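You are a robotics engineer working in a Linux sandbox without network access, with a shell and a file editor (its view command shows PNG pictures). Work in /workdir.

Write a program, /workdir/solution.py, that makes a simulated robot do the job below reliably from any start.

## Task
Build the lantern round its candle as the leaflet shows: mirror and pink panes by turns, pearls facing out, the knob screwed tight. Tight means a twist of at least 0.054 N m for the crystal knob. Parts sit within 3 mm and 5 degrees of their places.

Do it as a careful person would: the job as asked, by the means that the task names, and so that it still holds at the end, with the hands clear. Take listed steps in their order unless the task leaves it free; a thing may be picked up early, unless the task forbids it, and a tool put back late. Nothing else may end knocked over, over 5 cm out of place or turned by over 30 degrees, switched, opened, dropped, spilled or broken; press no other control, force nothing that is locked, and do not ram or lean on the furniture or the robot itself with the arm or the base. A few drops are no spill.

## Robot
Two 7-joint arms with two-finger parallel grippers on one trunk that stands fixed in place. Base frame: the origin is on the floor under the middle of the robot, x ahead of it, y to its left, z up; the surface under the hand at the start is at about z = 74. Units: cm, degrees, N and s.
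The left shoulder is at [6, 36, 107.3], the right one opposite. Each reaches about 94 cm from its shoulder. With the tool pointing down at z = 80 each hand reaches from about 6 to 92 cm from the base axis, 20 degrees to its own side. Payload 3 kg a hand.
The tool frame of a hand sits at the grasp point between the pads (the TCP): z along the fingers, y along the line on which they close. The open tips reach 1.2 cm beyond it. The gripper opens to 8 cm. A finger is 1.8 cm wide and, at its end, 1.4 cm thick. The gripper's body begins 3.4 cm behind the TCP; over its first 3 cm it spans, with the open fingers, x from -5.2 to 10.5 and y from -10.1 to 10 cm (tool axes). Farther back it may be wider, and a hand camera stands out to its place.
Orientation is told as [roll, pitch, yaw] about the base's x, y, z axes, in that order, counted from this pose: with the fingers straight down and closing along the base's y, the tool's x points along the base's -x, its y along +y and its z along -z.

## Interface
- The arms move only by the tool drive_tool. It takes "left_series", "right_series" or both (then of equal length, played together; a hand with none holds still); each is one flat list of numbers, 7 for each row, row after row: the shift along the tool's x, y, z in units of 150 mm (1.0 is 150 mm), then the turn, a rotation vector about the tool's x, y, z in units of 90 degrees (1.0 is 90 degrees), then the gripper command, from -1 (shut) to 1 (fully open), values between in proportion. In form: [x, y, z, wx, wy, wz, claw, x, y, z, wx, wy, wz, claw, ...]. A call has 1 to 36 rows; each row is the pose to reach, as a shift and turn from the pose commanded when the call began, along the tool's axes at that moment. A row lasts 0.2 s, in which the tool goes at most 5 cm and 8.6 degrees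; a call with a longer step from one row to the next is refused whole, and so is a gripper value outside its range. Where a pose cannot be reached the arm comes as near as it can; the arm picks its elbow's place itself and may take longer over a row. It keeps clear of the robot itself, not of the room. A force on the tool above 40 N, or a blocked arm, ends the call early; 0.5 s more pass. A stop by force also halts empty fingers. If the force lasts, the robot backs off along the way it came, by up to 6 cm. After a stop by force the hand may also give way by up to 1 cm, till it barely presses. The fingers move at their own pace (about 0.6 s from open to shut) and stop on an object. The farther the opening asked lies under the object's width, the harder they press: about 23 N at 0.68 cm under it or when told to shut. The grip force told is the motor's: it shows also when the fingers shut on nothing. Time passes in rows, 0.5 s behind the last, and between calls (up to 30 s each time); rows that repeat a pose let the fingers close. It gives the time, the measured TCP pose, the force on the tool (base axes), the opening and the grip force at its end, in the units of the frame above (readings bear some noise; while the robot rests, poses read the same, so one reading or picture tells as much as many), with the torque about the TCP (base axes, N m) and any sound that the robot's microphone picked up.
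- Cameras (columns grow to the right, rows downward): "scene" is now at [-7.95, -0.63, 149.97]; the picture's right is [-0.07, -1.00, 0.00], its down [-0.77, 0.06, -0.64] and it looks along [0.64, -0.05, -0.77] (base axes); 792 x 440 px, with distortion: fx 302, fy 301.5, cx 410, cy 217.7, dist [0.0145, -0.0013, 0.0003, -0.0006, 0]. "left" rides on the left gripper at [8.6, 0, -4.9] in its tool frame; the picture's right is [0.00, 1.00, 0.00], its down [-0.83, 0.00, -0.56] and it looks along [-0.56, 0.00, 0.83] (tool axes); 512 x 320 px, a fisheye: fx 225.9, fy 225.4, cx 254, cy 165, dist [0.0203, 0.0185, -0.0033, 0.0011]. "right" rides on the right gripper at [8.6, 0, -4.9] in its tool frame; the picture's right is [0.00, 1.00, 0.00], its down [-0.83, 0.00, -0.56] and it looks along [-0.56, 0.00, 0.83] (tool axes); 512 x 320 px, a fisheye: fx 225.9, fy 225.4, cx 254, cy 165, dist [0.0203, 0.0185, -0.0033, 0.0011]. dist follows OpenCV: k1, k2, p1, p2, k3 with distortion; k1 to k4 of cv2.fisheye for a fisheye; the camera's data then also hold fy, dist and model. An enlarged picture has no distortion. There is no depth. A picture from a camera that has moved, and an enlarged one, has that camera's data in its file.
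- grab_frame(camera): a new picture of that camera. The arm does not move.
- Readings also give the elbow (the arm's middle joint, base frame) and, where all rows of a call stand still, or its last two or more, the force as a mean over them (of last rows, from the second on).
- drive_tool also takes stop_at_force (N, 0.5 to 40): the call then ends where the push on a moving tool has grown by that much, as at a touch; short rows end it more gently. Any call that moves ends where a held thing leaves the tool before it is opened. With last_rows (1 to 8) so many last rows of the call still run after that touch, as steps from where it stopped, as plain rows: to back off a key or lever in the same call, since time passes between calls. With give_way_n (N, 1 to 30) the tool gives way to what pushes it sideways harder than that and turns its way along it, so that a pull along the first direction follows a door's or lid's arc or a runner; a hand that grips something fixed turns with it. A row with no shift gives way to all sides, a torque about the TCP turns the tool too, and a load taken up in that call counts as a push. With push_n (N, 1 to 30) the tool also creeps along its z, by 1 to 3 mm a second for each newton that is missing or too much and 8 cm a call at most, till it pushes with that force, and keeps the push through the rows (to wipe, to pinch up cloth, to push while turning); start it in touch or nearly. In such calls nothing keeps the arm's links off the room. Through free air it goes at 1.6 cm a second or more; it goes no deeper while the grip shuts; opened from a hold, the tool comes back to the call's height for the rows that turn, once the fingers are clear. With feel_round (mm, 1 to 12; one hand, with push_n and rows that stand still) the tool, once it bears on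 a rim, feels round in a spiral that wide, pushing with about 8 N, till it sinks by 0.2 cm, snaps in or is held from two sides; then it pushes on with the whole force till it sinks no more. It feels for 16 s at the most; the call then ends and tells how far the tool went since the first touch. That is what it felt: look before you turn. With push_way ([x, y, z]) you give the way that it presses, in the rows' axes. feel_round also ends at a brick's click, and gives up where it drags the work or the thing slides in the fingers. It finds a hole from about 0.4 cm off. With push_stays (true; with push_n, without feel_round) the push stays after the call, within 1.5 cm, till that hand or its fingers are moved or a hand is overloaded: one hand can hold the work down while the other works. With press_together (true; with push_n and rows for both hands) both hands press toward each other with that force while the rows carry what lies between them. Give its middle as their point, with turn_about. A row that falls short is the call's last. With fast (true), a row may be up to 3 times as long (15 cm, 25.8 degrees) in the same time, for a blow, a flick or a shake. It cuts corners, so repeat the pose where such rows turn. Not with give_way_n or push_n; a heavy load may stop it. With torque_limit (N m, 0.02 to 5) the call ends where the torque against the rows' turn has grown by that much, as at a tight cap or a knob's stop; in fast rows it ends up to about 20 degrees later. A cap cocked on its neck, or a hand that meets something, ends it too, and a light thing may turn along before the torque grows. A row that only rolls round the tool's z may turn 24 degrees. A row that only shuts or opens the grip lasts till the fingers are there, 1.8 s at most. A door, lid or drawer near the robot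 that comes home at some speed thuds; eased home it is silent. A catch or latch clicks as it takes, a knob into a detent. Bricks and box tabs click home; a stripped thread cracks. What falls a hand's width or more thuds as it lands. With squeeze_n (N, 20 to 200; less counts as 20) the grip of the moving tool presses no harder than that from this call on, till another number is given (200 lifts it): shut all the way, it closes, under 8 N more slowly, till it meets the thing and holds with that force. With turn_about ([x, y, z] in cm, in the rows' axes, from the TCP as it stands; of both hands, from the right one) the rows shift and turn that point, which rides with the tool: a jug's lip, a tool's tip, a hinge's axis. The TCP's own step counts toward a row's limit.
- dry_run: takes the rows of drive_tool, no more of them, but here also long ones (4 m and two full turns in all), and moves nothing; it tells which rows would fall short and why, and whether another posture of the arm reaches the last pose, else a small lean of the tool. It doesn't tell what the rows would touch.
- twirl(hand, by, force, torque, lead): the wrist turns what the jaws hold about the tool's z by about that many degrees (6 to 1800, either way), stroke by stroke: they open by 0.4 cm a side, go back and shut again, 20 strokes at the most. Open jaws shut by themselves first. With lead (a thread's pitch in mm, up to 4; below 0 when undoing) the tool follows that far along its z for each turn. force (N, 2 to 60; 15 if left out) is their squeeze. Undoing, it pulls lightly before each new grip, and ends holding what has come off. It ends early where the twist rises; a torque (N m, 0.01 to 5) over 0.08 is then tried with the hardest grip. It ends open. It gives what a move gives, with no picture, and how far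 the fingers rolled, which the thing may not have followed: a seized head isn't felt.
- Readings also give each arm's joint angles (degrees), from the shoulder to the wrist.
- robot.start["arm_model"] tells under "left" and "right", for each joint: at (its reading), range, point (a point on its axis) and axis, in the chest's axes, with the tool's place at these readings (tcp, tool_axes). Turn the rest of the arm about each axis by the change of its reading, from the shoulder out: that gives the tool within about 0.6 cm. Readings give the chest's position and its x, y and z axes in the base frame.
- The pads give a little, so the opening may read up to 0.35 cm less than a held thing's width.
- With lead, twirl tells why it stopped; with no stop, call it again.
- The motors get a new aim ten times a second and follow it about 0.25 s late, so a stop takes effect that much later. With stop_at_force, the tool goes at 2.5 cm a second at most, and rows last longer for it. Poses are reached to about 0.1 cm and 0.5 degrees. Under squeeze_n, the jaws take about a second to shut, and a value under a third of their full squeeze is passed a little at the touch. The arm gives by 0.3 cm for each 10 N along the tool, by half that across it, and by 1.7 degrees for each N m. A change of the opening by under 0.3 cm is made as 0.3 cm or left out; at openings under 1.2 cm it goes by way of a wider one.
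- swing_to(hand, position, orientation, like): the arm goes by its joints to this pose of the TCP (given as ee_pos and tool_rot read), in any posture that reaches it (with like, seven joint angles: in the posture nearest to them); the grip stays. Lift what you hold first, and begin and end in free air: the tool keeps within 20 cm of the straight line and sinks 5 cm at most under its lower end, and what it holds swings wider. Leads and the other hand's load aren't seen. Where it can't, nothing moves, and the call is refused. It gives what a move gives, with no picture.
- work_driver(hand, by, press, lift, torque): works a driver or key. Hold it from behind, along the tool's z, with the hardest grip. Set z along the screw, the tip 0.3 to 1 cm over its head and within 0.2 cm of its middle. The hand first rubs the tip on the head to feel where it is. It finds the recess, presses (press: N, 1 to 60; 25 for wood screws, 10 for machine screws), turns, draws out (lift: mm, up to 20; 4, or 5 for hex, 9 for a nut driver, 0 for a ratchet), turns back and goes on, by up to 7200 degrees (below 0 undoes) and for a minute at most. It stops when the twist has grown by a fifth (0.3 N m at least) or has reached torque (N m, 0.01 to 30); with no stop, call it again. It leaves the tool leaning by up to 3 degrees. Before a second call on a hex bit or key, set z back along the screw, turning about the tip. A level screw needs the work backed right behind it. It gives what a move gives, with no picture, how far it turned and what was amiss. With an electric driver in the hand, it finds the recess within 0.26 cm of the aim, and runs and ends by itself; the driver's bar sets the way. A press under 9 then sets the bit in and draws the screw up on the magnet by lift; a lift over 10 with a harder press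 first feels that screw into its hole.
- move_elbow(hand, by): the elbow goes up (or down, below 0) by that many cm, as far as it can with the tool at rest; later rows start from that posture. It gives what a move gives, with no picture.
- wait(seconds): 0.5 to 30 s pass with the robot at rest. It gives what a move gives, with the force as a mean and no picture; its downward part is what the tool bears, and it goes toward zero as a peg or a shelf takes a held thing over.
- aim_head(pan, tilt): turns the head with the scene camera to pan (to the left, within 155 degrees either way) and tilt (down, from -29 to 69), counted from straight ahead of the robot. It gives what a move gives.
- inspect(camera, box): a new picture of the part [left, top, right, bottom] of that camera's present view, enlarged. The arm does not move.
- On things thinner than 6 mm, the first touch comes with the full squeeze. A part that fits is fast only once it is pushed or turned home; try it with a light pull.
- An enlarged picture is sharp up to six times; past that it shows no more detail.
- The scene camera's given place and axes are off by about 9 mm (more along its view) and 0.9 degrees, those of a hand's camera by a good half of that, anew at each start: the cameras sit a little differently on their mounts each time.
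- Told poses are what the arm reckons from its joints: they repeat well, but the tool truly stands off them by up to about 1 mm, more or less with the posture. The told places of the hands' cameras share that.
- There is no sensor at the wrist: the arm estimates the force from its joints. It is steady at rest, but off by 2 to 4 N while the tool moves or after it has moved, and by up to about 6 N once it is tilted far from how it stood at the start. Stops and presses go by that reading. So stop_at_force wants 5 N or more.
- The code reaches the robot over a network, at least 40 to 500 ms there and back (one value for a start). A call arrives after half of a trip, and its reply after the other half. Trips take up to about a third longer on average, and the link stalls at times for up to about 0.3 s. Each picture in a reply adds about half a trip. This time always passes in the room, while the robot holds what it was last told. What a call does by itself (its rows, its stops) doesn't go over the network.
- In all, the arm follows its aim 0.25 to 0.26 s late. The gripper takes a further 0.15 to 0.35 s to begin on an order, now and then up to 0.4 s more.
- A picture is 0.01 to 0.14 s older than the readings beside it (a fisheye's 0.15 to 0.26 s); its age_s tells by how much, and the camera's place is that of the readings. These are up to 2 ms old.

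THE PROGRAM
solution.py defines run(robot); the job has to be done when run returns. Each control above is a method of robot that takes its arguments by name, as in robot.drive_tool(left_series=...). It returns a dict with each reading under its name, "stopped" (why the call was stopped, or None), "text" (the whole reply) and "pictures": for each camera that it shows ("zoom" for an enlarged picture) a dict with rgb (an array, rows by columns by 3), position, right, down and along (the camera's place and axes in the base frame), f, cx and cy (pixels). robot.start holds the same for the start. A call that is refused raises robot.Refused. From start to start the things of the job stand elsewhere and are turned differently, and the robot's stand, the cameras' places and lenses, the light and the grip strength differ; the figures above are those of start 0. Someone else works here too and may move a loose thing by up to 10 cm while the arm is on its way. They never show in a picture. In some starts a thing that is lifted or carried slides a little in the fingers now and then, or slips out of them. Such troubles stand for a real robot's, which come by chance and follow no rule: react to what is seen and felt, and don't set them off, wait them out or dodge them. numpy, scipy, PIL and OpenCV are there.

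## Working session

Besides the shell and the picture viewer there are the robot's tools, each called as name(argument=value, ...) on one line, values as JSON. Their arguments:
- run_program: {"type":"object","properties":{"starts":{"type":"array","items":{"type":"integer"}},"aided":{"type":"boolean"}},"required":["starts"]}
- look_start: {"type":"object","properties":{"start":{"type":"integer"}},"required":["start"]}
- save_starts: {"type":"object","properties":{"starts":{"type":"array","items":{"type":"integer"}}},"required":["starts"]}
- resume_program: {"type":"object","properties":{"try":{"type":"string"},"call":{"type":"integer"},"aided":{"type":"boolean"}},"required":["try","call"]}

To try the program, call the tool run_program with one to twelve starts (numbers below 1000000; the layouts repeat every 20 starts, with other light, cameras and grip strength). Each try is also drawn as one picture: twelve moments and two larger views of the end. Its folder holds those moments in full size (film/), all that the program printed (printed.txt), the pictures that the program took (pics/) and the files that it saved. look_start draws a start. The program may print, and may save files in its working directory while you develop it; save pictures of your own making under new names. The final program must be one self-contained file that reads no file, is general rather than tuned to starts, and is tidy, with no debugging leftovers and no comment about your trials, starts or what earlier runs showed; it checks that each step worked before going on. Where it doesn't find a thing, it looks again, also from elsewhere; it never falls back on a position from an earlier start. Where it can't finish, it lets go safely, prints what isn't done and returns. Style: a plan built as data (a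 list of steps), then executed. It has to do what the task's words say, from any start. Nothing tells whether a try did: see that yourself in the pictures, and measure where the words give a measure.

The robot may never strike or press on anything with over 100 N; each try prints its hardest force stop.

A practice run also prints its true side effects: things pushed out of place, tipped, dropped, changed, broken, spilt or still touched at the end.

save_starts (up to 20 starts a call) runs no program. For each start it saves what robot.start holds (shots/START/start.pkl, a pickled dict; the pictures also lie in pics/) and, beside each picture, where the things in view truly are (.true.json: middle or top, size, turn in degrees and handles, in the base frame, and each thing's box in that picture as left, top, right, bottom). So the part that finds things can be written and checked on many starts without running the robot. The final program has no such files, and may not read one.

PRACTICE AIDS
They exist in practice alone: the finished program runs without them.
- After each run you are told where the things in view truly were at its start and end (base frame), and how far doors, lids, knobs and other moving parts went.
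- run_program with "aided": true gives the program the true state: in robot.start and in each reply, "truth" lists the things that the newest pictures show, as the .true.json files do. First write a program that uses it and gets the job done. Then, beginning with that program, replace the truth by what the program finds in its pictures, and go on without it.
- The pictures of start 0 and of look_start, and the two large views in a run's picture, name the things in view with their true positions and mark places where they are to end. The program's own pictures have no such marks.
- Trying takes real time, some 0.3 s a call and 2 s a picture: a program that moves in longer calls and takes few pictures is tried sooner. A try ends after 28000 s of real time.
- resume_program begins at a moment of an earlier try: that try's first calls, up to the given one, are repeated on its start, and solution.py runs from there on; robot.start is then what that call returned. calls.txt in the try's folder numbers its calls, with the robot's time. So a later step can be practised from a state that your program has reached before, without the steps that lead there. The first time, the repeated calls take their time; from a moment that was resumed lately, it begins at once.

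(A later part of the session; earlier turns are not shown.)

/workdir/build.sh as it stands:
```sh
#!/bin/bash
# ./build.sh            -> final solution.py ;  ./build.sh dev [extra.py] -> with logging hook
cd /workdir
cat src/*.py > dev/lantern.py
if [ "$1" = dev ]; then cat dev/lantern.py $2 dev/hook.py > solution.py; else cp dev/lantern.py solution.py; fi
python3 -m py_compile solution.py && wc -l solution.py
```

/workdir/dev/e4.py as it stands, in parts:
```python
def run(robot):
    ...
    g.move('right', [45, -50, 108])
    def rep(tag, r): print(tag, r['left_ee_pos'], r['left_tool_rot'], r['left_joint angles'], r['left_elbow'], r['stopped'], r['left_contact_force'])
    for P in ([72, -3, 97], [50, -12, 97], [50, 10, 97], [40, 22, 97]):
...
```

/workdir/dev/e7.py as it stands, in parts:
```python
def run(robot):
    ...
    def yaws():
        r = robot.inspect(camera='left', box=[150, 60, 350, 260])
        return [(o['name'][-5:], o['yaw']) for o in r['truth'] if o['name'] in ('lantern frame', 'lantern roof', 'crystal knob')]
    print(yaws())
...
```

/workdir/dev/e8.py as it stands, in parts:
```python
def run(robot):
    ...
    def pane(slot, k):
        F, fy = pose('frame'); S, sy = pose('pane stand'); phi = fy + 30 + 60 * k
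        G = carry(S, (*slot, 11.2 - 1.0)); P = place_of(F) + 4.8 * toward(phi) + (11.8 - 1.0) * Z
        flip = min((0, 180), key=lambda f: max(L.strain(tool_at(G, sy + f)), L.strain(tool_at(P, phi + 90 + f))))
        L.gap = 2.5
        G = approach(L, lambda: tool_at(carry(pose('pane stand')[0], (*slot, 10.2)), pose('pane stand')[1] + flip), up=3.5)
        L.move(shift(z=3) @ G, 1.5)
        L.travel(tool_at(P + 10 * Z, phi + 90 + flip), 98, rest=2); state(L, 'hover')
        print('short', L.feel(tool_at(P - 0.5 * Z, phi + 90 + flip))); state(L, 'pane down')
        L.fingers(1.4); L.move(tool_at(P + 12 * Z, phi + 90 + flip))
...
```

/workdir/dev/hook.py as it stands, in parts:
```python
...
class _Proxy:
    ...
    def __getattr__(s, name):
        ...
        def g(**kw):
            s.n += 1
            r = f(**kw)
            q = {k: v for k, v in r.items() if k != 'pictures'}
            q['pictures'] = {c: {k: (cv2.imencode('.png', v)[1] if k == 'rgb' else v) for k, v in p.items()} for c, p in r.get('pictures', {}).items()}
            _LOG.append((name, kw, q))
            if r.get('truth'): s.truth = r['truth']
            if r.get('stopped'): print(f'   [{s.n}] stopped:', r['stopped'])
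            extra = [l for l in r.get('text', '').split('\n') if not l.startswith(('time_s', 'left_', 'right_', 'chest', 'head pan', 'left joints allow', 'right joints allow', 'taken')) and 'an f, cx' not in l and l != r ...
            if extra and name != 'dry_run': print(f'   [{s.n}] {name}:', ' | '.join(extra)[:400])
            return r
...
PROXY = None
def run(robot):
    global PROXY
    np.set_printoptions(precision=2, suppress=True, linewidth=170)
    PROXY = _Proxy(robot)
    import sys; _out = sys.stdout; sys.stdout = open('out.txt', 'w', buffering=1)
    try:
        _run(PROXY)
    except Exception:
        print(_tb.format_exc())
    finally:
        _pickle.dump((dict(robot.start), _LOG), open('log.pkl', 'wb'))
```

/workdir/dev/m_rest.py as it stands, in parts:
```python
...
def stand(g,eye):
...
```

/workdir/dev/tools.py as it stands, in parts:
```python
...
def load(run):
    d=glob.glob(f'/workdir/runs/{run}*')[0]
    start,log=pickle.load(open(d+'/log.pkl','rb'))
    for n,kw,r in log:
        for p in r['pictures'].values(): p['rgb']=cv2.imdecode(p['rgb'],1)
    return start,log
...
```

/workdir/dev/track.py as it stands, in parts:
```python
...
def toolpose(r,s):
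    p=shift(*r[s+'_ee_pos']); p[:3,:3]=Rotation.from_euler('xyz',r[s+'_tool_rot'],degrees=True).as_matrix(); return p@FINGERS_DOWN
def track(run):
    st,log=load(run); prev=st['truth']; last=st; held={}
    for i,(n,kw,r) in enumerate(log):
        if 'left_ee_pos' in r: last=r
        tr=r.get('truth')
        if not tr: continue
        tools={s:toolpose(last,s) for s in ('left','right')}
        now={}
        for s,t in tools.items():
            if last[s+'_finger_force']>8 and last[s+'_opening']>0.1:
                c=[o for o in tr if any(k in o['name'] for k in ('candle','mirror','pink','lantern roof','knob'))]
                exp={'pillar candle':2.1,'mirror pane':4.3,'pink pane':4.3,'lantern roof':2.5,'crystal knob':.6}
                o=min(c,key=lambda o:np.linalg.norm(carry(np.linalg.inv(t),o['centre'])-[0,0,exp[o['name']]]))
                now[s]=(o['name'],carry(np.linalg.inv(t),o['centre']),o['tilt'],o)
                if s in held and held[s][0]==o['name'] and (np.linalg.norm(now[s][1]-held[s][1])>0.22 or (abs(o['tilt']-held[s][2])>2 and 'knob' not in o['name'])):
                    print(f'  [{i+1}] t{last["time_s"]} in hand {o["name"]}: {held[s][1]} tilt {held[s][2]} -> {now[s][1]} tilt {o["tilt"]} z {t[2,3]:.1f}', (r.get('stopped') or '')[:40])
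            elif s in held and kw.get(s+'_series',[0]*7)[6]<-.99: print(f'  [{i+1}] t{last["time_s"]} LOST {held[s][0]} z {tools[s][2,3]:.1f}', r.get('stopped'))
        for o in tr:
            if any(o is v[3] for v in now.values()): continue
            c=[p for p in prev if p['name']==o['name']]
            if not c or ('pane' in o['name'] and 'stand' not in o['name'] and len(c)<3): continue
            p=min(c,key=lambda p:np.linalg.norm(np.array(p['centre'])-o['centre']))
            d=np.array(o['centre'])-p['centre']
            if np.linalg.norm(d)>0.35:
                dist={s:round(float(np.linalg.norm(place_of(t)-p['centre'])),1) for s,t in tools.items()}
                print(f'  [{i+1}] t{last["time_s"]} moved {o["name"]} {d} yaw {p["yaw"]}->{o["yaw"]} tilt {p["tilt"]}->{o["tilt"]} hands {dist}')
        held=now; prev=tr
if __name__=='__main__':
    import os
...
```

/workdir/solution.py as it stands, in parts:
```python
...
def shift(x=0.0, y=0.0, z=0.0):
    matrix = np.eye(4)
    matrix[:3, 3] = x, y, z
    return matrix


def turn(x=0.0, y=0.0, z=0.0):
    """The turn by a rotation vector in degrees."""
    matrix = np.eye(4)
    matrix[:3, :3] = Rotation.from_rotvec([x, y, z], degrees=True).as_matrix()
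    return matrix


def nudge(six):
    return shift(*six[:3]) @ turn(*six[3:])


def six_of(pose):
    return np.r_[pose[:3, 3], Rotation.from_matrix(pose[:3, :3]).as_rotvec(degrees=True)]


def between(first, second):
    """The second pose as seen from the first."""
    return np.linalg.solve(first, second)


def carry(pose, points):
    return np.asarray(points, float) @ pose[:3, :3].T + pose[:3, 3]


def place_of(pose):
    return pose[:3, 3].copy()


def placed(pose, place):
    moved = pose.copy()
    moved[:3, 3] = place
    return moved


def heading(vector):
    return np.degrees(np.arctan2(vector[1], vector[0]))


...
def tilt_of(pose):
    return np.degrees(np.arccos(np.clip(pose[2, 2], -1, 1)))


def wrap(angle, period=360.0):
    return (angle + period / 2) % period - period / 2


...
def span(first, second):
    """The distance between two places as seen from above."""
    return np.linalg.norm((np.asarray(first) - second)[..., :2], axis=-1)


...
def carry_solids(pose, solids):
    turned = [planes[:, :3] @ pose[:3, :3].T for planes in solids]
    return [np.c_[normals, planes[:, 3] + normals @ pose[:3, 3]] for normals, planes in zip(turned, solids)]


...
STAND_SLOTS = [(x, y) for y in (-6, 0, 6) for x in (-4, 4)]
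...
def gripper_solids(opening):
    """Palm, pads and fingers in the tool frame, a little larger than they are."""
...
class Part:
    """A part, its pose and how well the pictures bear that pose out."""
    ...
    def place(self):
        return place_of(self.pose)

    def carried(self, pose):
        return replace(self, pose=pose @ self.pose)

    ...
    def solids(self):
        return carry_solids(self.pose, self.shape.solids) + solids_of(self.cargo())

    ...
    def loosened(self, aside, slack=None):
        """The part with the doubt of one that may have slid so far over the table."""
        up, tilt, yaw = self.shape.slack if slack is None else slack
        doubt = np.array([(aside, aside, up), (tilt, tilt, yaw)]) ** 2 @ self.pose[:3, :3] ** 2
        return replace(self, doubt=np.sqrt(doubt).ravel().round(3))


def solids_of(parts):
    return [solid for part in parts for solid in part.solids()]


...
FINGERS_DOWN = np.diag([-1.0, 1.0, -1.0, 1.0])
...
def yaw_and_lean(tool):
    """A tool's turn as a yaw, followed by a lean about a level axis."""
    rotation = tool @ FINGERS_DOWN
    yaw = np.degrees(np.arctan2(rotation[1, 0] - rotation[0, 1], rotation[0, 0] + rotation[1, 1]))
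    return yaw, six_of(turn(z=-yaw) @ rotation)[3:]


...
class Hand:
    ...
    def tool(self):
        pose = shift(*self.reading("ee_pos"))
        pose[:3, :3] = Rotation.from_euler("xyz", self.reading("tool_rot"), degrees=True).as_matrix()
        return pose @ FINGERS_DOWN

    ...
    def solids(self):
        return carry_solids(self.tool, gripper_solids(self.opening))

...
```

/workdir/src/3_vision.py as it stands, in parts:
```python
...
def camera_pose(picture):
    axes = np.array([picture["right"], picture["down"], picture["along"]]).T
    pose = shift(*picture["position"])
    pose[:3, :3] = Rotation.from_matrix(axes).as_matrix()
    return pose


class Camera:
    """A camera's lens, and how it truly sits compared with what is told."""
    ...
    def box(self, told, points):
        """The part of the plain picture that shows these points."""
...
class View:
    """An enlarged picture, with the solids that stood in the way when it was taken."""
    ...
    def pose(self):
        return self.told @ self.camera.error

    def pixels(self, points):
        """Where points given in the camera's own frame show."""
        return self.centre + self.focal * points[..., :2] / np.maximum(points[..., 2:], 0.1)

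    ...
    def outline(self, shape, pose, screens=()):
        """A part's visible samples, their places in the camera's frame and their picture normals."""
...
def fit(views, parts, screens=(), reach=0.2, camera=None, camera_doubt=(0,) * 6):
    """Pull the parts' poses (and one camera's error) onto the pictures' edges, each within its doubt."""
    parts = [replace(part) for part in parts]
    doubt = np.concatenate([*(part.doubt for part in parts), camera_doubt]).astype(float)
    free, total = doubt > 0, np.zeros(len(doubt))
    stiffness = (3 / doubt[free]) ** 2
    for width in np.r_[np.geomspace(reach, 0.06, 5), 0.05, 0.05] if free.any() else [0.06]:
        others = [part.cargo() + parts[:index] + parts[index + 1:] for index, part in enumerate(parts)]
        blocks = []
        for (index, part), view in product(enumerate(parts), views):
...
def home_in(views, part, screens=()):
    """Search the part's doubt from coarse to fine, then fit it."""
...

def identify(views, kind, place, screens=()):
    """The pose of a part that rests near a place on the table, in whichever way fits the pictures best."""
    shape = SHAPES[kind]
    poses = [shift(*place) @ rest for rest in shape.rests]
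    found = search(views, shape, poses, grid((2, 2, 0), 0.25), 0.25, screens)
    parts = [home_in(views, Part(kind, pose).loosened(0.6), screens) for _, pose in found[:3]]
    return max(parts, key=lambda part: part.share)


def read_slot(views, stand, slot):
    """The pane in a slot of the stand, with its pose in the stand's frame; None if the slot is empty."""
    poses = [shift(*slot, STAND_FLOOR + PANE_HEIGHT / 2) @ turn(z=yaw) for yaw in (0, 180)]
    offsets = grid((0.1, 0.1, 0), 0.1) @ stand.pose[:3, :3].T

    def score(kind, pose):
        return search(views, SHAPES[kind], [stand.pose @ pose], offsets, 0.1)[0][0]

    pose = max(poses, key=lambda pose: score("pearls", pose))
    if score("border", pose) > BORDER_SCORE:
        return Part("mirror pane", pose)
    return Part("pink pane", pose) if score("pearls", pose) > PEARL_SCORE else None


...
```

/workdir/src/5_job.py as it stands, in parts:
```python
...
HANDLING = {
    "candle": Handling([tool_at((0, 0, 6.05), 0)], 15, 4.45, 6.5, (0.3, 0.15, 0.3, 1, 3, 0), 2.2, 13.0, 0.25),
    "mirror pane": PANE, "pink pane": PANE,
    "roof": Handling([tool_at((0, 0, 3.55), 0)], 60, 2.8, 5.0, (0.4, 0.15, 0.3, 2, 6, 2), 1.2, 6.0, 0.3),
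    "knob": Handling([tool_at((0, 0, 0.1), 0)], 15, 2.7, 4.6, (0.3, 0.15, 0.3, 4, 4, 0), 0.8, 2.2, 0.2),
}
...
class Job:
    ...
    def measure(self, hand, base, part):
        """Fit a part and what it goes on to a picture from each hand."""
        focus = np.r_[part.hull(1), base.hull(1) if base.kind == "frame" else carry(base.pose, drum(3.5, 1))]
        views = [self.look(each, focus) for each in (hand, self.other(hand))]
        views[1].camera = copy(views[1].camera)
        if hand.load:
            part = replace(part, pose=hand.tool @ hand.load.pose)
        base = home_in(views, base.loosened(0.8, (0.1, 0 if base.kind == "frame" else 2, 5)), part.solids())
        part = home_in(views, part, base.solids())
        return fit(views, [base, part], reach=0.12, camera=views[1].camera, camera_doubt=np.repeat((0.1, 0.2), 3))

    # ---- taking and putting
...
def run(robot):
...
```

```bash
cd /workdir && python3 - <<'E'
def sub(f,a,b):
    s=open(f).read(); assert a in s,(f,a); open(f,'w').write(s.replace(a,b,1))
sub('src/5_job.py','''        views[1].camera = copy(views[1].camera)
        if hand.load:
            part = replace(part, pose=hand.tool @ hand.load.pose)
        base = home_in(views, base.loosened(0.8, (0.1, 0 if base.kind == "frame" else 2, 5)), part.solids())
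        part = home_in(views, part, base.solids())
        return fit(views, [base, part], reach=0.12, camera=views[1].camera, camera_doubt=np.repeat((0.1, 0.2), 3))
''','''        if hand.load:
            part = replace(part, pose=hand.tool @ hand.load.pose)
        return fit_pair(views, base.loosened(0.8, (0.1, 0 if base.kind == "frame" else 2, 5)), part)
''')
sub('src/3_vision.py','def identify(','''def fit_pair(views, base, part):
    """Fit two parts to two pictures; the second picture's camera may stand a little off its told place."""
    base = home_in(views, base, part.solids())
    part = home_in(views, part, base.solids())
    views[1].camera = copy(views[1].camera)
    return fit(views, [base, part], reach=0.12, camera=views[1].camera, camera_doubt=np.repeat((0.1, 0.2), 3))


def identify(''')
E
cat > dev/trace.py <<'E'


# ================= development trace
_TRACE, _DEPTH = [], [0]
def _plain(o):
    if isinstance(o, View): return dict(t='View', n=o.n, error=o.camera.error.copy(), doubt=o.camera.doubt, name=o.camera.name, screens=o.screens)
    if isinstance(o, Part): return dict(t='Part', kind=o.kind, pose=o.pose.copy(), doubt=o.doubt, riders=_plain(o.riders), share=o.share, count=o.count)
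    if isinstance(o, Camera): return dict(t='Camera', name=o.name, error=o.error.copy())
    if isinstance(o, (list, tuple)): return type(o)(_plain(x) for x in o)
    return o
_vi = View.__init__
def _view_init(self, *a, **k):
    _vi(self, *a, **k); self.n = PROXY.n
View.__init__ = _view_init
_NAMES = {'frame': 'lantern frame', 'stand': 'pane stand', 'candle': 'pillar candle', 'roof': 'lantern roof', 'knob': 'crystal knob', 'mirror pane': 'mirror pane', 'pink pane': 'pink pane'}
_MID = {'frame': (0, 0, 5), 'stand': (0, 0, 1.3), 'candle': (0, 0, 4.35), 'roof': (0, 0, 1.05), 'knob': (0, 0, -0.49), 'mirror pane': (0, -0.19, 0), 'pink pane': (0, -0.19, 0)}
def _err(p, truth):
    c = [o for o in truth or () if o['name'] == _NAMES[p.kind]]
    if not c: return None
    m = carry(p.pose, _MID[p.kind]); o = min(c, key=lambda o: np.linalg.norm(m - o['centre']))
    yaw = heading(p.pose[:, 0]) - o['yaw']
    if p.kind == 'knob': yaw = heading(p.pose[:, 2]) - o['yaw'] - 180 if o['tilt'] > 45 else 0
    yaw = 0 if p.kind == 'candle' else wrap(yaw, {'frame': 60, 'roof': 60, 'stand': 180}.get(p.kind, 360))
    return m - o['centre'], yaw, tilt_of(p.pose), o['tilt']
def _say(p):
    if p is None: return 'None'
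    s = f'{p.kind} {p.share:.2f}/{p.count}'
    e = _err(p, PROXY.truth)
    return s + (f' err {e[0][0]:.2f} {e[0][1]:.2f} {e[0][2]:.2f} yaw {e[1]:.1f} tilt {e[2]:.1f}/{e[3]}' if e else f' at {p.place}')
def _traced(name):
    f = globals()[name]
    def g(*a, **k):
        if _DEPTH[0]: return f(*a, **k)
        args = _plain(a); _DEPTH[0] += 1; t0 = _time.process_time()
        try: r = f(*a, **k)
        finally: _DEPTH[0] -= 1
        _TRACE.append((name, PROXY.n, args, _plain(r)))
        if name == 'scan': text = a[1] + ' ' + ' '.join(f'{s:.2f}@{p[0, 3]:.0f},{p[1, 3]:.0f}' for s, p in r)
        elif name == 'read_slot': text = f'{a[2]} ' + (_say(r.carried(a[1].pose)) if r else 'empty')
        elif name == 'measure_camera': text = f'{six_of(a[0].error)} {_say(r)}'
        else: text = ' | '.join(_say(p) for p in (r if isinstance(r, list) else [r]))
        print(f'   [{PROXY.n}] {name} {_time.process_time() - t0:.1f}s: {text}')
        return r
    globals()[name] = g
for _n in ('scan', 'identify', 'home_in', 'fit_pair', 'read_slot', 'measure_camera'): _traced(_n)
_feel = Hand.feel
def _feel2(self, goal, enough, **k):
    n = PROXY.n; r = _feel(self, goal, enough, **k)
    print(f'   [{PROXY.n}] feel {self.side} x{PROXY.n - n} short {r:.2f} (enough {enough:.2f}) at {place_of(self.tool)} t {self.link.readings["time_s"]}'); return r
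Hand.feel = _feel2
E
python3 - <<'E'
def sub(f,a,b):
    s=open(f).read(); assert a in s,(f,a); open(f,'w').write(s.replace(a,b,1))
sub('/workdir/dev/hook.py',"_pickle.dump((dict(robot.start), _LOG), open('log.pkl', 'wb'))","_pickle.dump((dict(robot.start), _LOG), open('log.pkl', 'wb')); _pickle.dump(globals().get('_TRACE'), open('trace.pkl', 'wb'))")
sub('/workdir/dev/hook.py',"            if r.get('stopped'): print(","            if r.get('stopped') and 'as much as was asked' not in r['stopped']: print(")
sub('/workdir/dev/hook.py',"'an f, cx' not in l","'an f, cx' not in l and 'mean' not in l")
E
cat > dev/mock.py <<'E'
"""Kinematic stand-in with wireframe pictures, for testing the program's logic."""
import sys, os, pickle, importlib.util, numpy as np, cv2
spec=importlib.util.spec_from_file_location('sol','/workdir/solution.py'); S=importlib.util.module_from_spec(spec); sys.modules['sol']=S; spec.loader.exec_module(S)
from sol import *
inv=np.linalg.inv
class Mock:
    class Refused(Exception): pass
    def __init__(s,k,events=()):
        st=pickle.load(open(f'/workdir/shots/{k}/start.pkl','rb')); s.st=st; s.events=dict(events); s.grips=0
        import json,glob
        T=json.load(open(glob.glob(f'/workdir/shots/{k}/pics/*scene*.true.json')[0])); T={o['name']:o for o in T}
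        at=lambda n,z:shift(*T[n]['centre'][:2],z)@turn(z=T[n]['yaw'])
        s.parts=[Part('frame',at('lantern frame',74)),Part('stand',at('pane stand',74)),Part('candle',at('pillar candle',75)),Part('roof',at('lantern roof',77.8))]
        s.parts.append(Part('knob',at('crystal knob',76.3)@turn(z=180)@turn(y=80) if T['crystal knob']['tilt']>45 else at('crystal knob',77.35)))
        for x,y in STAND_SLOTS: s.parts.append(Part('mirror pane' if x<0 else 'pink pane',s.parts[1].pose@shift(x,y,5.9)))
        s.tool={};s.mount={};s.open={};s.held={};s.err={}
        rng=np.random.default_rng(k); s.rng=rng
        for h in ('left','right'):
            p=shift(*st[h+'_ee_pos']); p[:3,:3]=Rotation.from_euler('xyz',st[h+'_tool_rot'],degrees=True).as_matrix(); s.tool[h]=p@FINGERS_DOWN
            s.mount[h]=between(s.tool[h],camera_pose(st['pictures'][h])); s.open[h]=8.; s.held[h]=None; s.err[h]=nudge(rng.normal(size=6)*.35)
        s.err['scene']=nudge(rng.normal(size=6)*.5); s.turned=0
        s.start=dict(st,truth=s.truth())
    def truth(s):
        out=[]
        for p in s.parts:
            out.append(dict(name=S._NAMES[p.kind],centre=carry(p.pose,S._MID[p.kind]),tilt=round(tilt_of(p.pose)),yaw=heading(p.pose[:,2])+180 if tilt_of(p.pose)>45 else heading(p.pose[:,0])))
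        return out
    def reply(s,stopped=None):
        r=dict(stopped=stopped,text='',time_s=0,pictures={},truth=s.truth())
        for h,sg in (('left',1),('right',-1)):
            t=s.tool[h]; r[h+'_ee_pos']=place_of(t); r[h+'_tool_rot']=Rotation.from_matrix((t@FINGERS_DOWN)[:3,:3]).as_euler('xyz',degrees=True)
            r[h+'_opening']=s.open[h]; r[h+'_finger_force']=30 if s.held[h] else 0
            easy=heading(place_of(t)-[6,36*sg,0])-45*sg
            r[h+'_joint angles']=[0]*6+[-45+sg*wrap(yaw_and_lean(t)[0]-easy)]
        return r
    def rest(s,p):
        F=s.parts[0]; d=span(p.place,F.place)
        if d<7: return 74+{'candle':1.2,'roof':12,'knob':18.95}.get(p.kind,6.5)
        return {'candle':75,'roof':77.8,'knob':77.35 if tilt_of(p.pose)<45 else 76.3}.get(p.kind,79.9)
    def settle(s,p):
        if p.kind=='knob' and tilt_of(p.pose)<20: p.pose=shift(*p.place)
        p.pose=placed(p.pose,[*p.place[:2],min(p.place[2],s.rest(p))])
    def drive_tool(s,stop_at_force=None,torque_limit=None,**kw):
        (key,rows),=[(k,v) for k,v in kw.items() if 'series' in k]; h=key.split('_')[0]; rows=np.array(rows).reshape(-1,7); t0=s.tool[h]
        assert len(rows)<=36 and np.abs(rows[:,6]).max()<=1
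        if torque_limit and s.turned>2100: return s.reply('the torque grew by the amount asked')
        for row in rows:
            t=t0@nudge(row[:6]*[15,15,15,90,90,90]); step=six_of(between(s.tool[h],t))
            assert np.linalg.norm(step[:3])<=5.001 and np.linalg.norm(step[3:])<=8.6,step
            s.tool[h]=t; gap=(row[6]+1)*4
            if s.held[h] and gap>s.open[h]: s.settle(s.held[h][0]); s.held[h]=None
            if not s.held[h]:
                s.open[h]=gap
                if gap==0:
                    for p in s.parts[2:]:
                        if np.linalg.norm(carry(p.pose,place_of(HANDLING[p.kind].grips[0]))-place_of(t))<1:
                            s.held[h]=[p,between(t,p.pose)]; s.open[h]=HANDLING[p.kind].width-.06; s.grips+=1
            if s.held[h]:
                p,rel=s.held[h]; p.pose=t@rel
                ev=s.events.get(s.grips)
                if ev=='slide' and p.place[2]>s.rest(p)+1.5: s.held[h][1]=between(t,shift(z=-1.5)@p.pose); del s.events[s.grips]
                if ev=='slip' and p.place[2]>s.rest(p)+1.2: s.held[h]=None; s.open[h]=0; s.settle(p); del s.events[s.grips]; return s.reply('the held thing left the tool')
                if ev=='frame' and p.place[2]>s.rest(p)+2:
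                    D=shift(-5,4)@shift(*s.parts[0].place)@turn(z=12)@shift(*-s.parts[0].place); del s.events[s.grips]
                    for q in [q for q in s.parts if q is not p and span(q.place,s.parts[0].place)<7]: q.pose=D@q.pose
                under=s.rest(p)-p.place[2]
                if stop_at_force and under>0:
                    s.tool[h]=shift(z=under)@t; p.pose=shift(z=under)@p.pose; return s.reply('the force changed by as much as was asked')
        return s.reply()
    def wait(s,seconds): return s.reply()
    def aim_head(s,pan,tilt): return s.reply()
    def swing_to(s,hand,position,orientation,like=None):
        p=shift(*position); p[:3,:3]=Rotation.from_euler('xyz',orientation,degrees=True).as_matrix(); s.tool[hand]=p@FINGERS_DOWN; return s.reply()
    def grab_frame(s,camera): return dict(stopped=None,text='',pictures={camera:s.st['pictures'][camera]})
    def twirl(s,hand,by,force,torque,lead):
        go=min(900,2150-s.turned); s.turned+=go; k=s.parts[4]; k.pose=shift(z=-go/3600)@k.pose; s.open[hand]=4.1; s.held[hand]=None
        return dict(s.reply('the twist at the wrist rose to the torque asked for' if go<900 else None),**{'fingers rolled':go})
    def inspect(s,camera,box):
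        L=s.st['pictures'][camera]; told=camera_pose(L) if camera=='scene' else s.tool[camera]@s.mount[camera]
        px=np.array([(x,y) for x in (box[0],box[2]) for y in (box[1],box[3])],float); u=(px-[L['cx'],L['cy']])/L['f']
        if camera!='scene': r=np.linalg.norm(u,axis=1,keepdims=True); u=u/r*np.tan(np.minimum(r,1.2))
        W=792 if camera=='scene' else 512; lo,hi=u.min(0),u.max(0); f=W/(hi-lo).max(); size=np.ceil((hi-lo)*f).astype(int)
        pic=dict(rgb=np.zeros((size[1],size[0],3),np.uint8),position=place_of(told),right=told[:3,0],down=told[:3,1],along=told[:3,2],f=f,cx=-lo[0]*f,cy=-lo[1]*f)
        cam=Camera(camera,L); cam.error=s.err[camera]; v=View.__new__(View); S._vi(v,pic,cam,[x for h in s.tool for x in carry_solids(s.tool[h],gripper_solids(s.open[h]))])
        im=np.full((size[1],size[0]),120.,np.float32); yy,xx=np.mgrid[-4:5,-4:5]
        for p in s.parts:
            rows,pts,nor=v.outline(p.shape,p.pose,solids_of(q for q in s.parts if q is not p))
            for a,n,c in zip(v.pixels(pts),nor,rows[:,6]):
                i=a.round().astype(int)
                if (i>4).all() and (i<size-5).all():
                    dx,dy=xx+i[0]-a[0],yy+i[1]-a[1]; d=dx*n[0]+dy*n[1]; t=dx*n[1]-dy*n[0]
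                    im[i[1]-4:i[1]+5,i[0]-4:i[0]+5]+=(c or 1)*25*np.tanh(d*1.5)*np.exp(-(d/3.5)**2-(t/3.5)**2)
        pic['rgb']=np.clip(im[...,None]+s.rng.normal(size=(*im.shape,3)),0,255).astype(np.uint8)
        return dict(stopped=None,text='',pictures={'zoom':pic},truth=s.truth())
if __name__=='__main__':
    os.makedirs('/tmp/mock'+sys.argv[1],exist_ok=True); os.chdir('/tmp/mock'+sys.argv[1])
    m=Mock(int(sys.argv[1]),[(int(e.split(':')[0]),e.split(':')[1]) for e in sys.argv[2:]]); S.run(m)
    for p in m.parts[2:]: print(p.kind,six_of(between(m.parts[0].pose,p.pose)))
E
./build.sh dev dev/trace.py && time OMP_NUM_THREADS=1 python3 dev/mock.py 0; cut -c1-170 /tmp/mock0/out.txt
```

```text
1420 solution.pyTraceback (most recent call last):
  File "/workdir/dev/mock.py", line 97, in <module>
    m=Mock(int(sys.argv[1]),[(int(e.split(':')[0]),e.split(':')[1]) for e in sys.argv[2:]]); S.run(m)
  File "/workdir/dev/mock.py", line 11, in __init__
    T=json.load(open(glob.glob(f'/workdir/shots/{k}/pics/*scene*.true.json')[0])); T={o['name']:o for o in T}
                                                                                      ~^^^^^^^^
TypeError: string indices must be integers, not 'str'

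real	0m0.600s
user	0m0.423s
sys	0m0.083s
cut: /tmp/mock0/out.txt: No such file or directory
```

```bash
cd /workdir && sed -i "s/; T={o\['name'\]:o for o in T}/; T={o['name']:o for o in T['things']}/" dev/mock.py && time OMP_NUM_THREADS=1 python3 dev/mock.py 0; cut -c1-170 /tmp/mock0/out.txt
```

```text
   [1] drive_tool: 
   [2] drive_tool: 
   [3] aim_head: 
   [4] grab_frame: 
   [5] inspect: 
   [6] inspect: 
   [7] inspect: 
   [7] scan 0.9s: frame 0.47@58,-11 0.19@52,-26 0.15@60,-29
   [7] scan 1.1s: frame 0.47@58,-11 0.31@48,15 0.28@44,14
   [7] scan 0.9s: frame 0.33@47,15 0.30@43,14 0.18@41,12
   [7] scan 1.0s: stand 0.24@58,-23 0.23@59,-14 0.19@54,-28
   [7] scan 1.5s: stand 0.46@47,15 0.22@58,-23 0.21@62,-14
   [7] scan 0.9s: stand 0.46@47,15 0.21@41,17 0.13@60,10
   [7] scan 0.1s: candle 0.68@44,-31 0.31@53,-10 0.30@64,-10
   [7] scan 0.1s: candle 0.67@44,-31 0.36@50,12 0.33@53,20
   [7] scan 0.1s: candle 0.37@50,12 0.32@53,20 0.32@47,22
   [7] scan 0.2s: roof 0.57@58,-29 0.25@65,-13 0.25@56,-10
   [7] scan 0.4s: roof 0.57@58,-29 0.26@53,16 0.26@52,12
   [7] scan 0.2s: roof 0.28@53,16 0.28@51,13 0.18@41,18
Done: look the table over
Traceback (most recent call last):
  File "/workdir/solution.py", line 1416, in run
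    _run(PROXY)
    ~~~~^^^^^^^
  File "/workdir/solution.py", line 1332, in run
    if not perform(job, step):
           ~~~~~~~^^^^^^^^^^^
  File "/workdir/solution.py", line 1321, in perform
    step.action(job, *step.arguments)
    ~~~~~~~~~~~^^^^^^^^^^^^^^^^^^^^^^
  File "/workdir/solution.py", line 1142, in calibrate
    frame, views, frames = self.find("frame", hand), [], []
                           ~~~~~~~~~^^^^^^^^^^^^^^^
  File "/workdir/solution.py", line 961, in find
    free = self.other(self.loaded()) if self.loaded() else self.hand_for(place)
                                                           ~~~~~~~~~~~~~^^^^^^^
  File "/workdir/solution.py", line 886, in hand_for
    return self.hands[place[1] < (self.frame.place[1] if "frame" in self.things else 0)]
           ~~~~~~~~~~^^^^^^^^^^^^^^^^^^^^^^^^^^^^^^^^^^^^^^^^^^^^^^^^^^^^^^^^^^^^^^^^^^^
TypeError: list indices must be integers or slices, not numpy.bool

candle [ -5.99 -23.88   1.     0.     0.   -64.  ]
roof [  5.89 -16.71   3.8    0.     0.     8.  ]
knob [ -1.44 -34.88   2.3   77.52  50.34 -92.38]
mirror pane [-26.14  23.69   5.9   -0.    -0.   -90.  ]
pink pane [-26.14  15.69   5.9   -0.    -0.   -90.  ]
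mirror pane [-20.14  23.69   5.9   -0.    -0.   -90.  ]
pink pane [-20.14  15.69   5.9   -0.    -0.   -90.  ]
mirror pane [-14.14  23.69   5.9   -0.    -0.   -90.  ]
pink pane [-14.14  15.69   5.9   -0.    -0.   -90.  ]
real	0m8.090s
user	0m7.774s
sys	0m0.295s
```

```bash
cd /workdir && sed -i 's/return self.hands\[place\[1\] < (self.frame.place\[1\] if "frame" in self.things else 0)\]/return self.hands[int(place[1] < (self.frame.place[1] if "frame" in self.things else 0))]/' src/5_job.py && sed -i "s/if not l.startswith(('time_s'/if l and not l.startswith(('time_s'/" dev/hook.py && ./build.sh dev dev/trace.py && time OMP_NUM_THREADS=1 python3 dev/mock.py 0; tail -n +14 /tmp/mock0/out.txt | cut -c1-170 | head -90
```

```text
1420 solution.py
   [10] scan 2.6s: frame 0.46@57,-9 0.24@49,12
   [13] identify 0.7s: frame 0.94/541 err -0.36 -0.34 -0.51 yaw 0.1 tilt 0.0/0
   [16] home_in 0.5s: frame 1.00/449 err -0.25 -0.29 -0.58 yaw 0.2 tilt 0.5/0
   [19] home_in 0.5s: frame 1.00/480 err -0.14 -0.46 -0.49 yaw 0.1 tilt 0.5/0
   [22] home_in 0.5s: frame 1.00/517 err 0.29 -0.25 -0.58 yaw 0.2 tilt 0.5/0
   [25] home_in 0.5s: frame 0.98/493 err 0.19 -0.55 -0.36 yaw 0.1 tilt 0.5/0
   [28] home_in 0.5s: frame 0.98/501 err 0.53 0.12 -0.42 yaw 0.1 tilt 0.5/0
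   [28] measure_camera 0.2s: [ 0.46  0.33 -0.25 -0.44 -0.22  0.01] frame 0.99/2440 err -0.00 -0.00 -0.00 yaw 0.0 tilt 0.0/0
Done: measure how the right camera sits
   [32] scan 2.6s: frame 0.42@59,-9 0.25@49,13
   [35] identify 0.6s: frame 1.00/471 err -0.05 0.07 0.22 yaw 0.2 tilt 0.0/0
   [38] home_in 0.5s: frame 0.99/516 err -0.14 0.03 0.18 yaw 0.2 tilt 0.0/0
   [41] home_in 0.5s: frame 1.00/511 err -0.03 0.08 0.22 yaw 0.2 tilt 0.1/0
   [44] home_in 0.5s: frame 0.99/449 err 0.03 0.14 0.18 yaw 0.2 tilt 0.0/0
   [47] home_in 0.5s: frame 0.97/510 err 0.04 0.00 0.23 yaw 0.2 tilt 0.1/0
   [50] home_in 0.5s: frame 0.98/506 err 0.04 -0.03 0.23 yaw 0.2 tilt 0.1/0
   [50] measure_camera 0.2s: [ 0.04 -0.05  0.23  0.04 -0.17  0.11] frame 0.99/2492 err 0.00 0.00 -0.00 yaw 0.0 tilt 0.0/0
Done: measure how the left camera sits
   [55] scan 0.4s: candle 0.66@44,-29 0.33@53,-10
   [61] identify 0.4s: candle 0.87/225 err -0.00 0.00 -0.01 yaw 0.0 tilt 0.0/0
   [64] home_in 0.3s: frame 1.00/445 err 0.00 -0.00 -0.00 yaw 0.0 tilt 0.0/0
   [68] home_in 0.2s: candle 0.97/110 err 0.00 0.00 -0.01 yaw 0.0 tilt 0.0/0
   [70] feel right x1 short 0.00 (enough 0.30) at [ 43.4  -28.9   81.04] t 0
   [79] fit_pair 0.6s: frame 0.99/838 err 0.00 -0.00 0.00 yaw 0.0 tilt 0.0/0 | candle 0.96/206 err 0.00 -0.00 0.00 yaw 0.0 tilt 0.0/0
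   [81] feel right x1 short 0.40 (enough 0.65) at [57.9  -9.   81.24] t 0
   [88] fit_pair 0.8s: frame 1.00/874 err 0.00 -0.00 -0.00 yaw 0.0 tilt 0.0/0 | candle 0.99/214 err -0.00 0.00 -0.00 yaw 0.0 tilt 0.0/0
Done: stand the candle in the ring
   [93] scan 9.6s: stand 0.36@51,15 0.34@46,17
   [99] identify 0.8s: stand 0.47/440 err 2.97 -1.20 0.01 yaw -0.0 tilt 0.0/0
   [105] identify 0.8s: stand 0.83/440 err 0.00 0.00 -0.00 yaw 0.0 tilt 0.0/0
   [114] home_in 0.6s: stand 0.85/660 err 0.00 -0.00 -0.00 yaw 0.0 tilt 0.0/0
   [114] read_slot 0.0s: (-4, -6) mirror pane 0.00/0 err -2.99 -7.42 -0.00 yaw 0.0 tilt 0.0/0
   [114] read_slot 0.0s: (4, -6) mirror pane 0.00/0 err -0.00 0.00 -0.00 yaw 0.0 tilt 0.0/0
   [114] read_slot 0.0s: (-4, 0) mirror pane 0.00/0 err -3.00 -7.42 -0.00 yaw 0.0 tilt 0.0/0
   [114] read_slot 0.0s: (4, 0) mirror pane 0.00/0 err -0.00 -0.00 -0.00 yaw 0.0 tilt 0.0/0
   [114] read_slot 0.0s: (-4, 6) mirror pane 0.00/0 err -3.00 -7.42 -0.00 yaw 0.0 tilt 0.0/0
   [114] read_slot 0.0s: (4, 6) mirror pane 0.00/0 err -0.00 -0.00 -0.00 yaw 0.0 tilt 0.0/0
   [117] home_in 0.3s: frame 0.99/455 err 0.00 0.00 -0.00 yaw 0.0 tilt 0.0/0
   [121] home_in 0.2s: stand 0.99/124 err -0.01 -0.00 -0.00 yaw 0.0 tilt 0.0/0
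   [123] feel left x1 short 0.00 (enough 0.30) at [50.66 10.84 83.6 ] t 0
   [132] fit_pair 0.7s: frame 0.96/937 err 0.00 0.00 -0.01 yaw -0.0 tilt 0.0/0 | mirror pane 0.83/279 err 6.30 -22.71 14.12 yaw -90.0 tilt 0.0/0
   [134] feel left x1 short 0.40 (enough 0.66) at [59.68 -4.54 84.2 ] t 0
   [141] fit_pair 0.7s: frame 0.97/920 err 0.00 0.00 0.00 yaw 0.0 tilt 0.0/0 | mirror pane 0.79/168 err 6.27 -22.70 0.60 yaw -90.0 tilt 0.1/0
Done: slide a mirror pane into side 1
   [146] home_in 0.3s: frame 0.99/441 err 0.00 0.00 -0.00 yaw -0.0 tilt 0.0/0
   [150] home_in 0.3s: stand 1.00/126 err -0.00 -0.00 -0.00 yaw 0.0 tilt 0.0/0
   [152] feel left x1 short 0.00 (enough 0.30) at [53.66 18.26 83.6 ] t 0
   [161] fit_pair 0.8s: frame 0.96/907 err -0.00 0.00 0.00 yaw 0.0 tilt 0.0/0 | mirror pane 0.97/363 err -0.01 -0.01 0.00 yaw -0.1 tilt 0.1/0
   [163] feel left x1 short 0.40 (enough 0.69) at [53.15 -9.67 84.2 ] t 0
   [170] fit_pair 0.8s: frame 0.98/875 err -0.00 0.00 0.00 yaw 0.0 tilt 0.0/0 | mirror pane 0.97/246 err -0.01 -0.00 0.01 yaw -0.1 tilt 0.1/0
Done: slide a mirror pane into side 3
   [174] home_in 0.3s: frame 0.99/410 err -0.00 0.00 -0.00 yaw 0.0 tilt 0.0/0
   [178] home_in 0.2s: stand 0.99/159 err -0.00 0.00 -0.00 yaw 0.0 tilt 0.0/0
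   [180] feel left x1 short 0.00 (enough 0.30) at [45.1  13.09 83.6 ] t 0
   [189] fit_pair 0.8s: frame 0.95/831 err -0.00 -0.00 0.01 yaw 0.0 tilt 0.0/0 | mirror pane 0.89/347 err 8.00 -3.25 13.51 yaw 119.9 tilt 0.0/0
   [191] feel left x1 short 0.40 (enough 0.70) at [ 60.86 -12.78  84.2 ] t 0
   [198] fit_pair 0.9s: frame 0.98/793 err -0.00 -0.00 0.00 yaw 0.0 tilt 0.0/0 | mirror pane 0.84/250 err 8.01 -3.25 0.00 yaw 119.9 tilt 0.0/0
Done: slide a mirror pane into side 5
   [201] scan 12.6s: stand 0.54@46,17 0.45@71,-19
   [207] identify 1.0s: stand 0.92/440 err 0.00 0.00 -0.00 yaw 0.0 tilt 0.0/0
   [216] home_in 0.6s: stand 0.93/660 err 0.00 -0.00 -0.00 yaw 0.0 tilt 0.0/0
   [216] read_slot 0.0s: (-4, -6) empty
   [216] read_slot 0.0s: (4, -6) empty
   [216] read_slot 0.0s: (-4, 0) empty
   [216] read_slot 0.0s: (4, 0) mirror pane 0.00/0 err -0.00 -0.00 -0.00 yaw 0.0 tilt 0.0/0
   [216] read_slot 0.0s: (-4, 6) mirror pane 0.00/0 err -3.00 -7.42 -0.00 yaw 0.0 tilt 0.0/0
   [216] read_slot 0.0s: (4, 6) mirror pane 0.00/0 err -0.00 -0.00 -0.00 yaw 0.0 tilt 0.0/0
  slide a pink pane into side 2: no pink pane is left in the stand
   [219] scan 12.9s: stand 0.53@46,17 0.45@71,-20
   [225] identify 1.1s: stand 0.93/440 err 0.00 0.00 -0.00 yaw 0.0 tilt 0.0/0
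   [234] home_in 0.7s: stand 0.92/660 err 0.00 -0.00 -0.00 yaw 0.0 tilt 0.0/0
   [234] read_slot 0.0s: (-4, -6) empty
   [234] read_slot 0.0s: (4, -6) pink pane 0.00/0 err 14.48 2.78 -0.00 yaw -180.0 tilt 0.0/0
   [234] read_slot 0.0s: (-4, 0) empty
   [234] read_slot 0.0s: (4, 0) mirror pane 0.00/0 err -0.00 -0.00 -0.00 yaw 0.0 tilt 0.0/0
   [234] read_slot 0.0s: (-4, 6) mirror pane 0.00/0 err -3.00 -7.42 -0.00 yaw 0.0 tilt 0.0/0
   [234] read_slot 0.0s: (4, 6) mirror pane 0.00/0 err -0.00 -0.00 -0.00 yaw 0.0 tilt 0.0/0
   [236] home_in 0.4s: frame 0.99/362 err -0.00 -0.00 0.00 yaw 0.0 tilt 0.0/0
   [240] home_in 0.3s: stand 1.00/156 err -0.00 -0.00 -0.00 yaw 0.0 tilt 0.0/0
   [242] feel left x1 short 0.00 (enough 0.30) at [53.66 18.26 83.6 ] t 0
  slide a pink pane into side 2: the pink pane is not held as it should be
   [247] home_in 0.4s: frame 0.99/362 err 0.00 0.00 -0.00 yaw 0.0 tilt 0.0/0
   [251] home_in 0.3s: stand 1.00/156 err -0.00 -0.00 -0.00 yaw 0.0 tilt 0.0/0
   [253] feel left x1 short 0.00 (enough 0.30) at [53.66 18.26 83.6 ] t 0
  slide a pink pane into side 2: the pink pane is not held as it should be
   [258] home_in 0.4s: frame 0.99/362 err -0.00 0.00 0.00 yaw 0.0 tilt 0.0/0
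   [262] home_in 0.3s: stand 1.00/156 err -0.00 -0.00 -0.00 yaw 0.0 tilt 0.0/0
   [264] feel left x1 short 0.00 (enough 0.30) at [53.66 18.26 83.6 ] t 0
  slide a pink pane into side 2: the pink pane is not held as it should be
   [269] home_in 0.4s: frame 0.99/362 err -0.00 0.00 0.00 yaw 0.0 tilt 0.0/0
real	1m18.747s
user	1m18.004s
sys	0m0.632s
```

```bash
cd /workdir && cat > dev/cheat.py <<'E'
_read_slot = read_slot
def read_slot(views, stand, slot):
    _read_slot(views, stand, slot)
    at = carry(stand.pose, (*slot, 5.9))
    for o in PROXY.truth:
        if o['name'] in ('mirror pane', 'pink pane') and np.linalg.norm(o['centre'] - at) < 1.5:
            return Part(o['name'], shift(*slot, 5.9) @ turn(z=0 if abs(wrap(o['yaw'] - heading(stand.pose[:, 0]))) < 90 else 180))
E
cat dev/trace.py dev/cheat.py > /tmp/x.py; ./build.sh dev /tmp/x.py && time OMP_NUM_THREADS=1 python3 dev/mock.py 0; grep -v -e home_in -e read_slot /tmp/mock0/out.txt | cut -c1-170 | tail -n 42
```

```text
1427 solution.py
   [293] identify 2.0s: roof 0.99/440 err 0.00 0.00 -0.00 yaw -0.0 tilt 0.0/0
   [302] feel right x1 short 0.00 (enough 0.30) at [ 57.1  -26.7   81.35] t 0
   [311] fit_pair 1.0s: frame 0.96/433 err -0.00 0.01 0.01 yaw 0.0 tilt 0.0/0 | roof 0.99/300 err 0.00 -0.00 -0.00 yaw 0.0 tilt 0.0/0
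   [313] feel right x1 short 0.40 (enough 0.71) at [57.9  -8.99 89.55] t 0
   [320] fit_pair 1.0s: frame 0.99/175 err -0.00 0.00 0.00 yaw 0.0 tilt 0.0/0 | roof 0.99/418 err 0.00 -0.00 -0.00 yaw 0.0 tilt 0.0/0
Done: put the roof on
   [324] scan 7.4s: knob 0.66@43,-41 0.48@78,-5
   [330] identify 1.0s: knob 1.00/162 err 0.00 -0.00 -0.00 yaw -0.0 tilt 80.0/80
   [336] feel right x1 short 0.00 (enough 0.30) at [ 43.49 -40.81  77.06] t 0
   [342] feel right x1 short 0.32 (enough 0.50) at [ 43.4  -28.9   77.06] t 0
   [348] scan 7.1s: knob 0.63@43,-29 0.49@78,-5
   [354] identify 1.1s: knob 1.00/174 err 0.00 -0.00 -0.00 yaw -0.0 tilt 80.0/80
   [360] feel right x1 short 0.00 (enough 0.30) at [ 43.48 -29.04  76.72] t 0
   [366] feel right x1 short 0.26 (enough 0.50) at [ 43.22 -28.59  77.63] t 0
   [372] scan 6.8s: knob 0.69@44,-29 0.49@78,-5
   [378] identify 1.0s: knob 1.00/132 err 0.00 0.00 -0.00 yaw 0.0 tilt 0.0/0
   [386] feel right x1 short 0.00 (enough 0.30) at [ 43.4  -28.9   77.45] t 0
   [395] fit_pair 0.4s: roof 0.99/250 err 0.00 -0.00 -0.00 yaw -0.0 tilt 0.0/0 | knob 0.99/143 err 0.00 -0.00 -0.00 yaw 0.0 tilt 0.0/0
   [397] feel right x1 short 0.40 (enough 0.60) at [57.9  -8.99 93.05] t 0
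   [404] fit_pair 0.5s: roof 0.99/198 err 0.00 -0.00 0.00 yaw 0.0 tilt 0.0/0 | knob 1.00/161 err -0.00 -0.00 0.00 yaw 0.0 tilt 0.1/0
Done: set the knob on the stud
   [413] fit_pair 0.5s: roof 1.00/186 err 0.00 -0.00 -0.00 yaw 0.0 tilt 0.0/0 | knob 1.00/160 err 0.00 -0.00 -0.00 yaw 0.0 tilt 0.1/0
   [414] feel right x1 short 0.00 (enough 0.30) at [57.9  -8.99 93.05] t 0
   [422] fit_pair 0.5s: roof 1.00/182 err 0.00 -0.00 -0.00 yaw 0.0 tilt 0.0/0 | knob 1.00/159 err 0.00 0.00 -0.00 yaw 0.0 tilt 0.0/0
   [423] feel right x1 short 0.00 (enough 0.30) at [57.9  -8.99 92.8 ] t 0
   [431] fit_pair 0.5s: roof 0.99/182 err 0.00 -0.00 -0.00 yaw 0.0 tilt 0.0/0 | knob 1.00/159 err 0.00 -0.00 -0.00 yaw 0.0 tilt 0.0/0
   [432] feel right x1 short 0.00 (enough 0.30) at [57.9  -8.99 92.55] t 0
   [433] stopped: the twist at the wrist rose to the torque asked for
   [440] fit_pair 0.5s: roof 0.99/181 err 0.00 -0.00 -0.00 yaw 0.0 tilt 0.0/0 | knob 1.00/159 err 0.00 -0.00 -0.00 yaw 0.0 tilt 0.0/0
   [441] feel right x1 short 0.00 (enough 0.30) at [57.9  -8.99 92.45] t 0
   [443] stopped: the torque grew by the amount asked
Done: screw the knob tight
Done: take the hands away
candle [  0.     0.     1.2    0.    -0.02 -26.  ]
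roof [-0.01  0.01 12.   -0.01  0.01 -0.01]
knob [-0.    0.01 18.35  0.    0.   22.  ]
mirror pane [ 4.15 -2.4   6.5   0.15 -0.08 60.08]
pink pane [  4.16   2.4    6.5    0.04  -0.05 119.97]
mirror pane [ -4.15  -2.39   6.5    0.12   0.07 -59.91]
pink pane [ 0.   -4.81  6.5  -0.03  0.02 -0.1 ]
mirror pane [   0.01    4.78    6.5    -0.02   -0.22 -179.54]
pink pane [  -4.16    2.41    6.5     0.01    0.06 -120.05]
real	1m33.881s
user	1m32.784s
sys	0m0.927s
```

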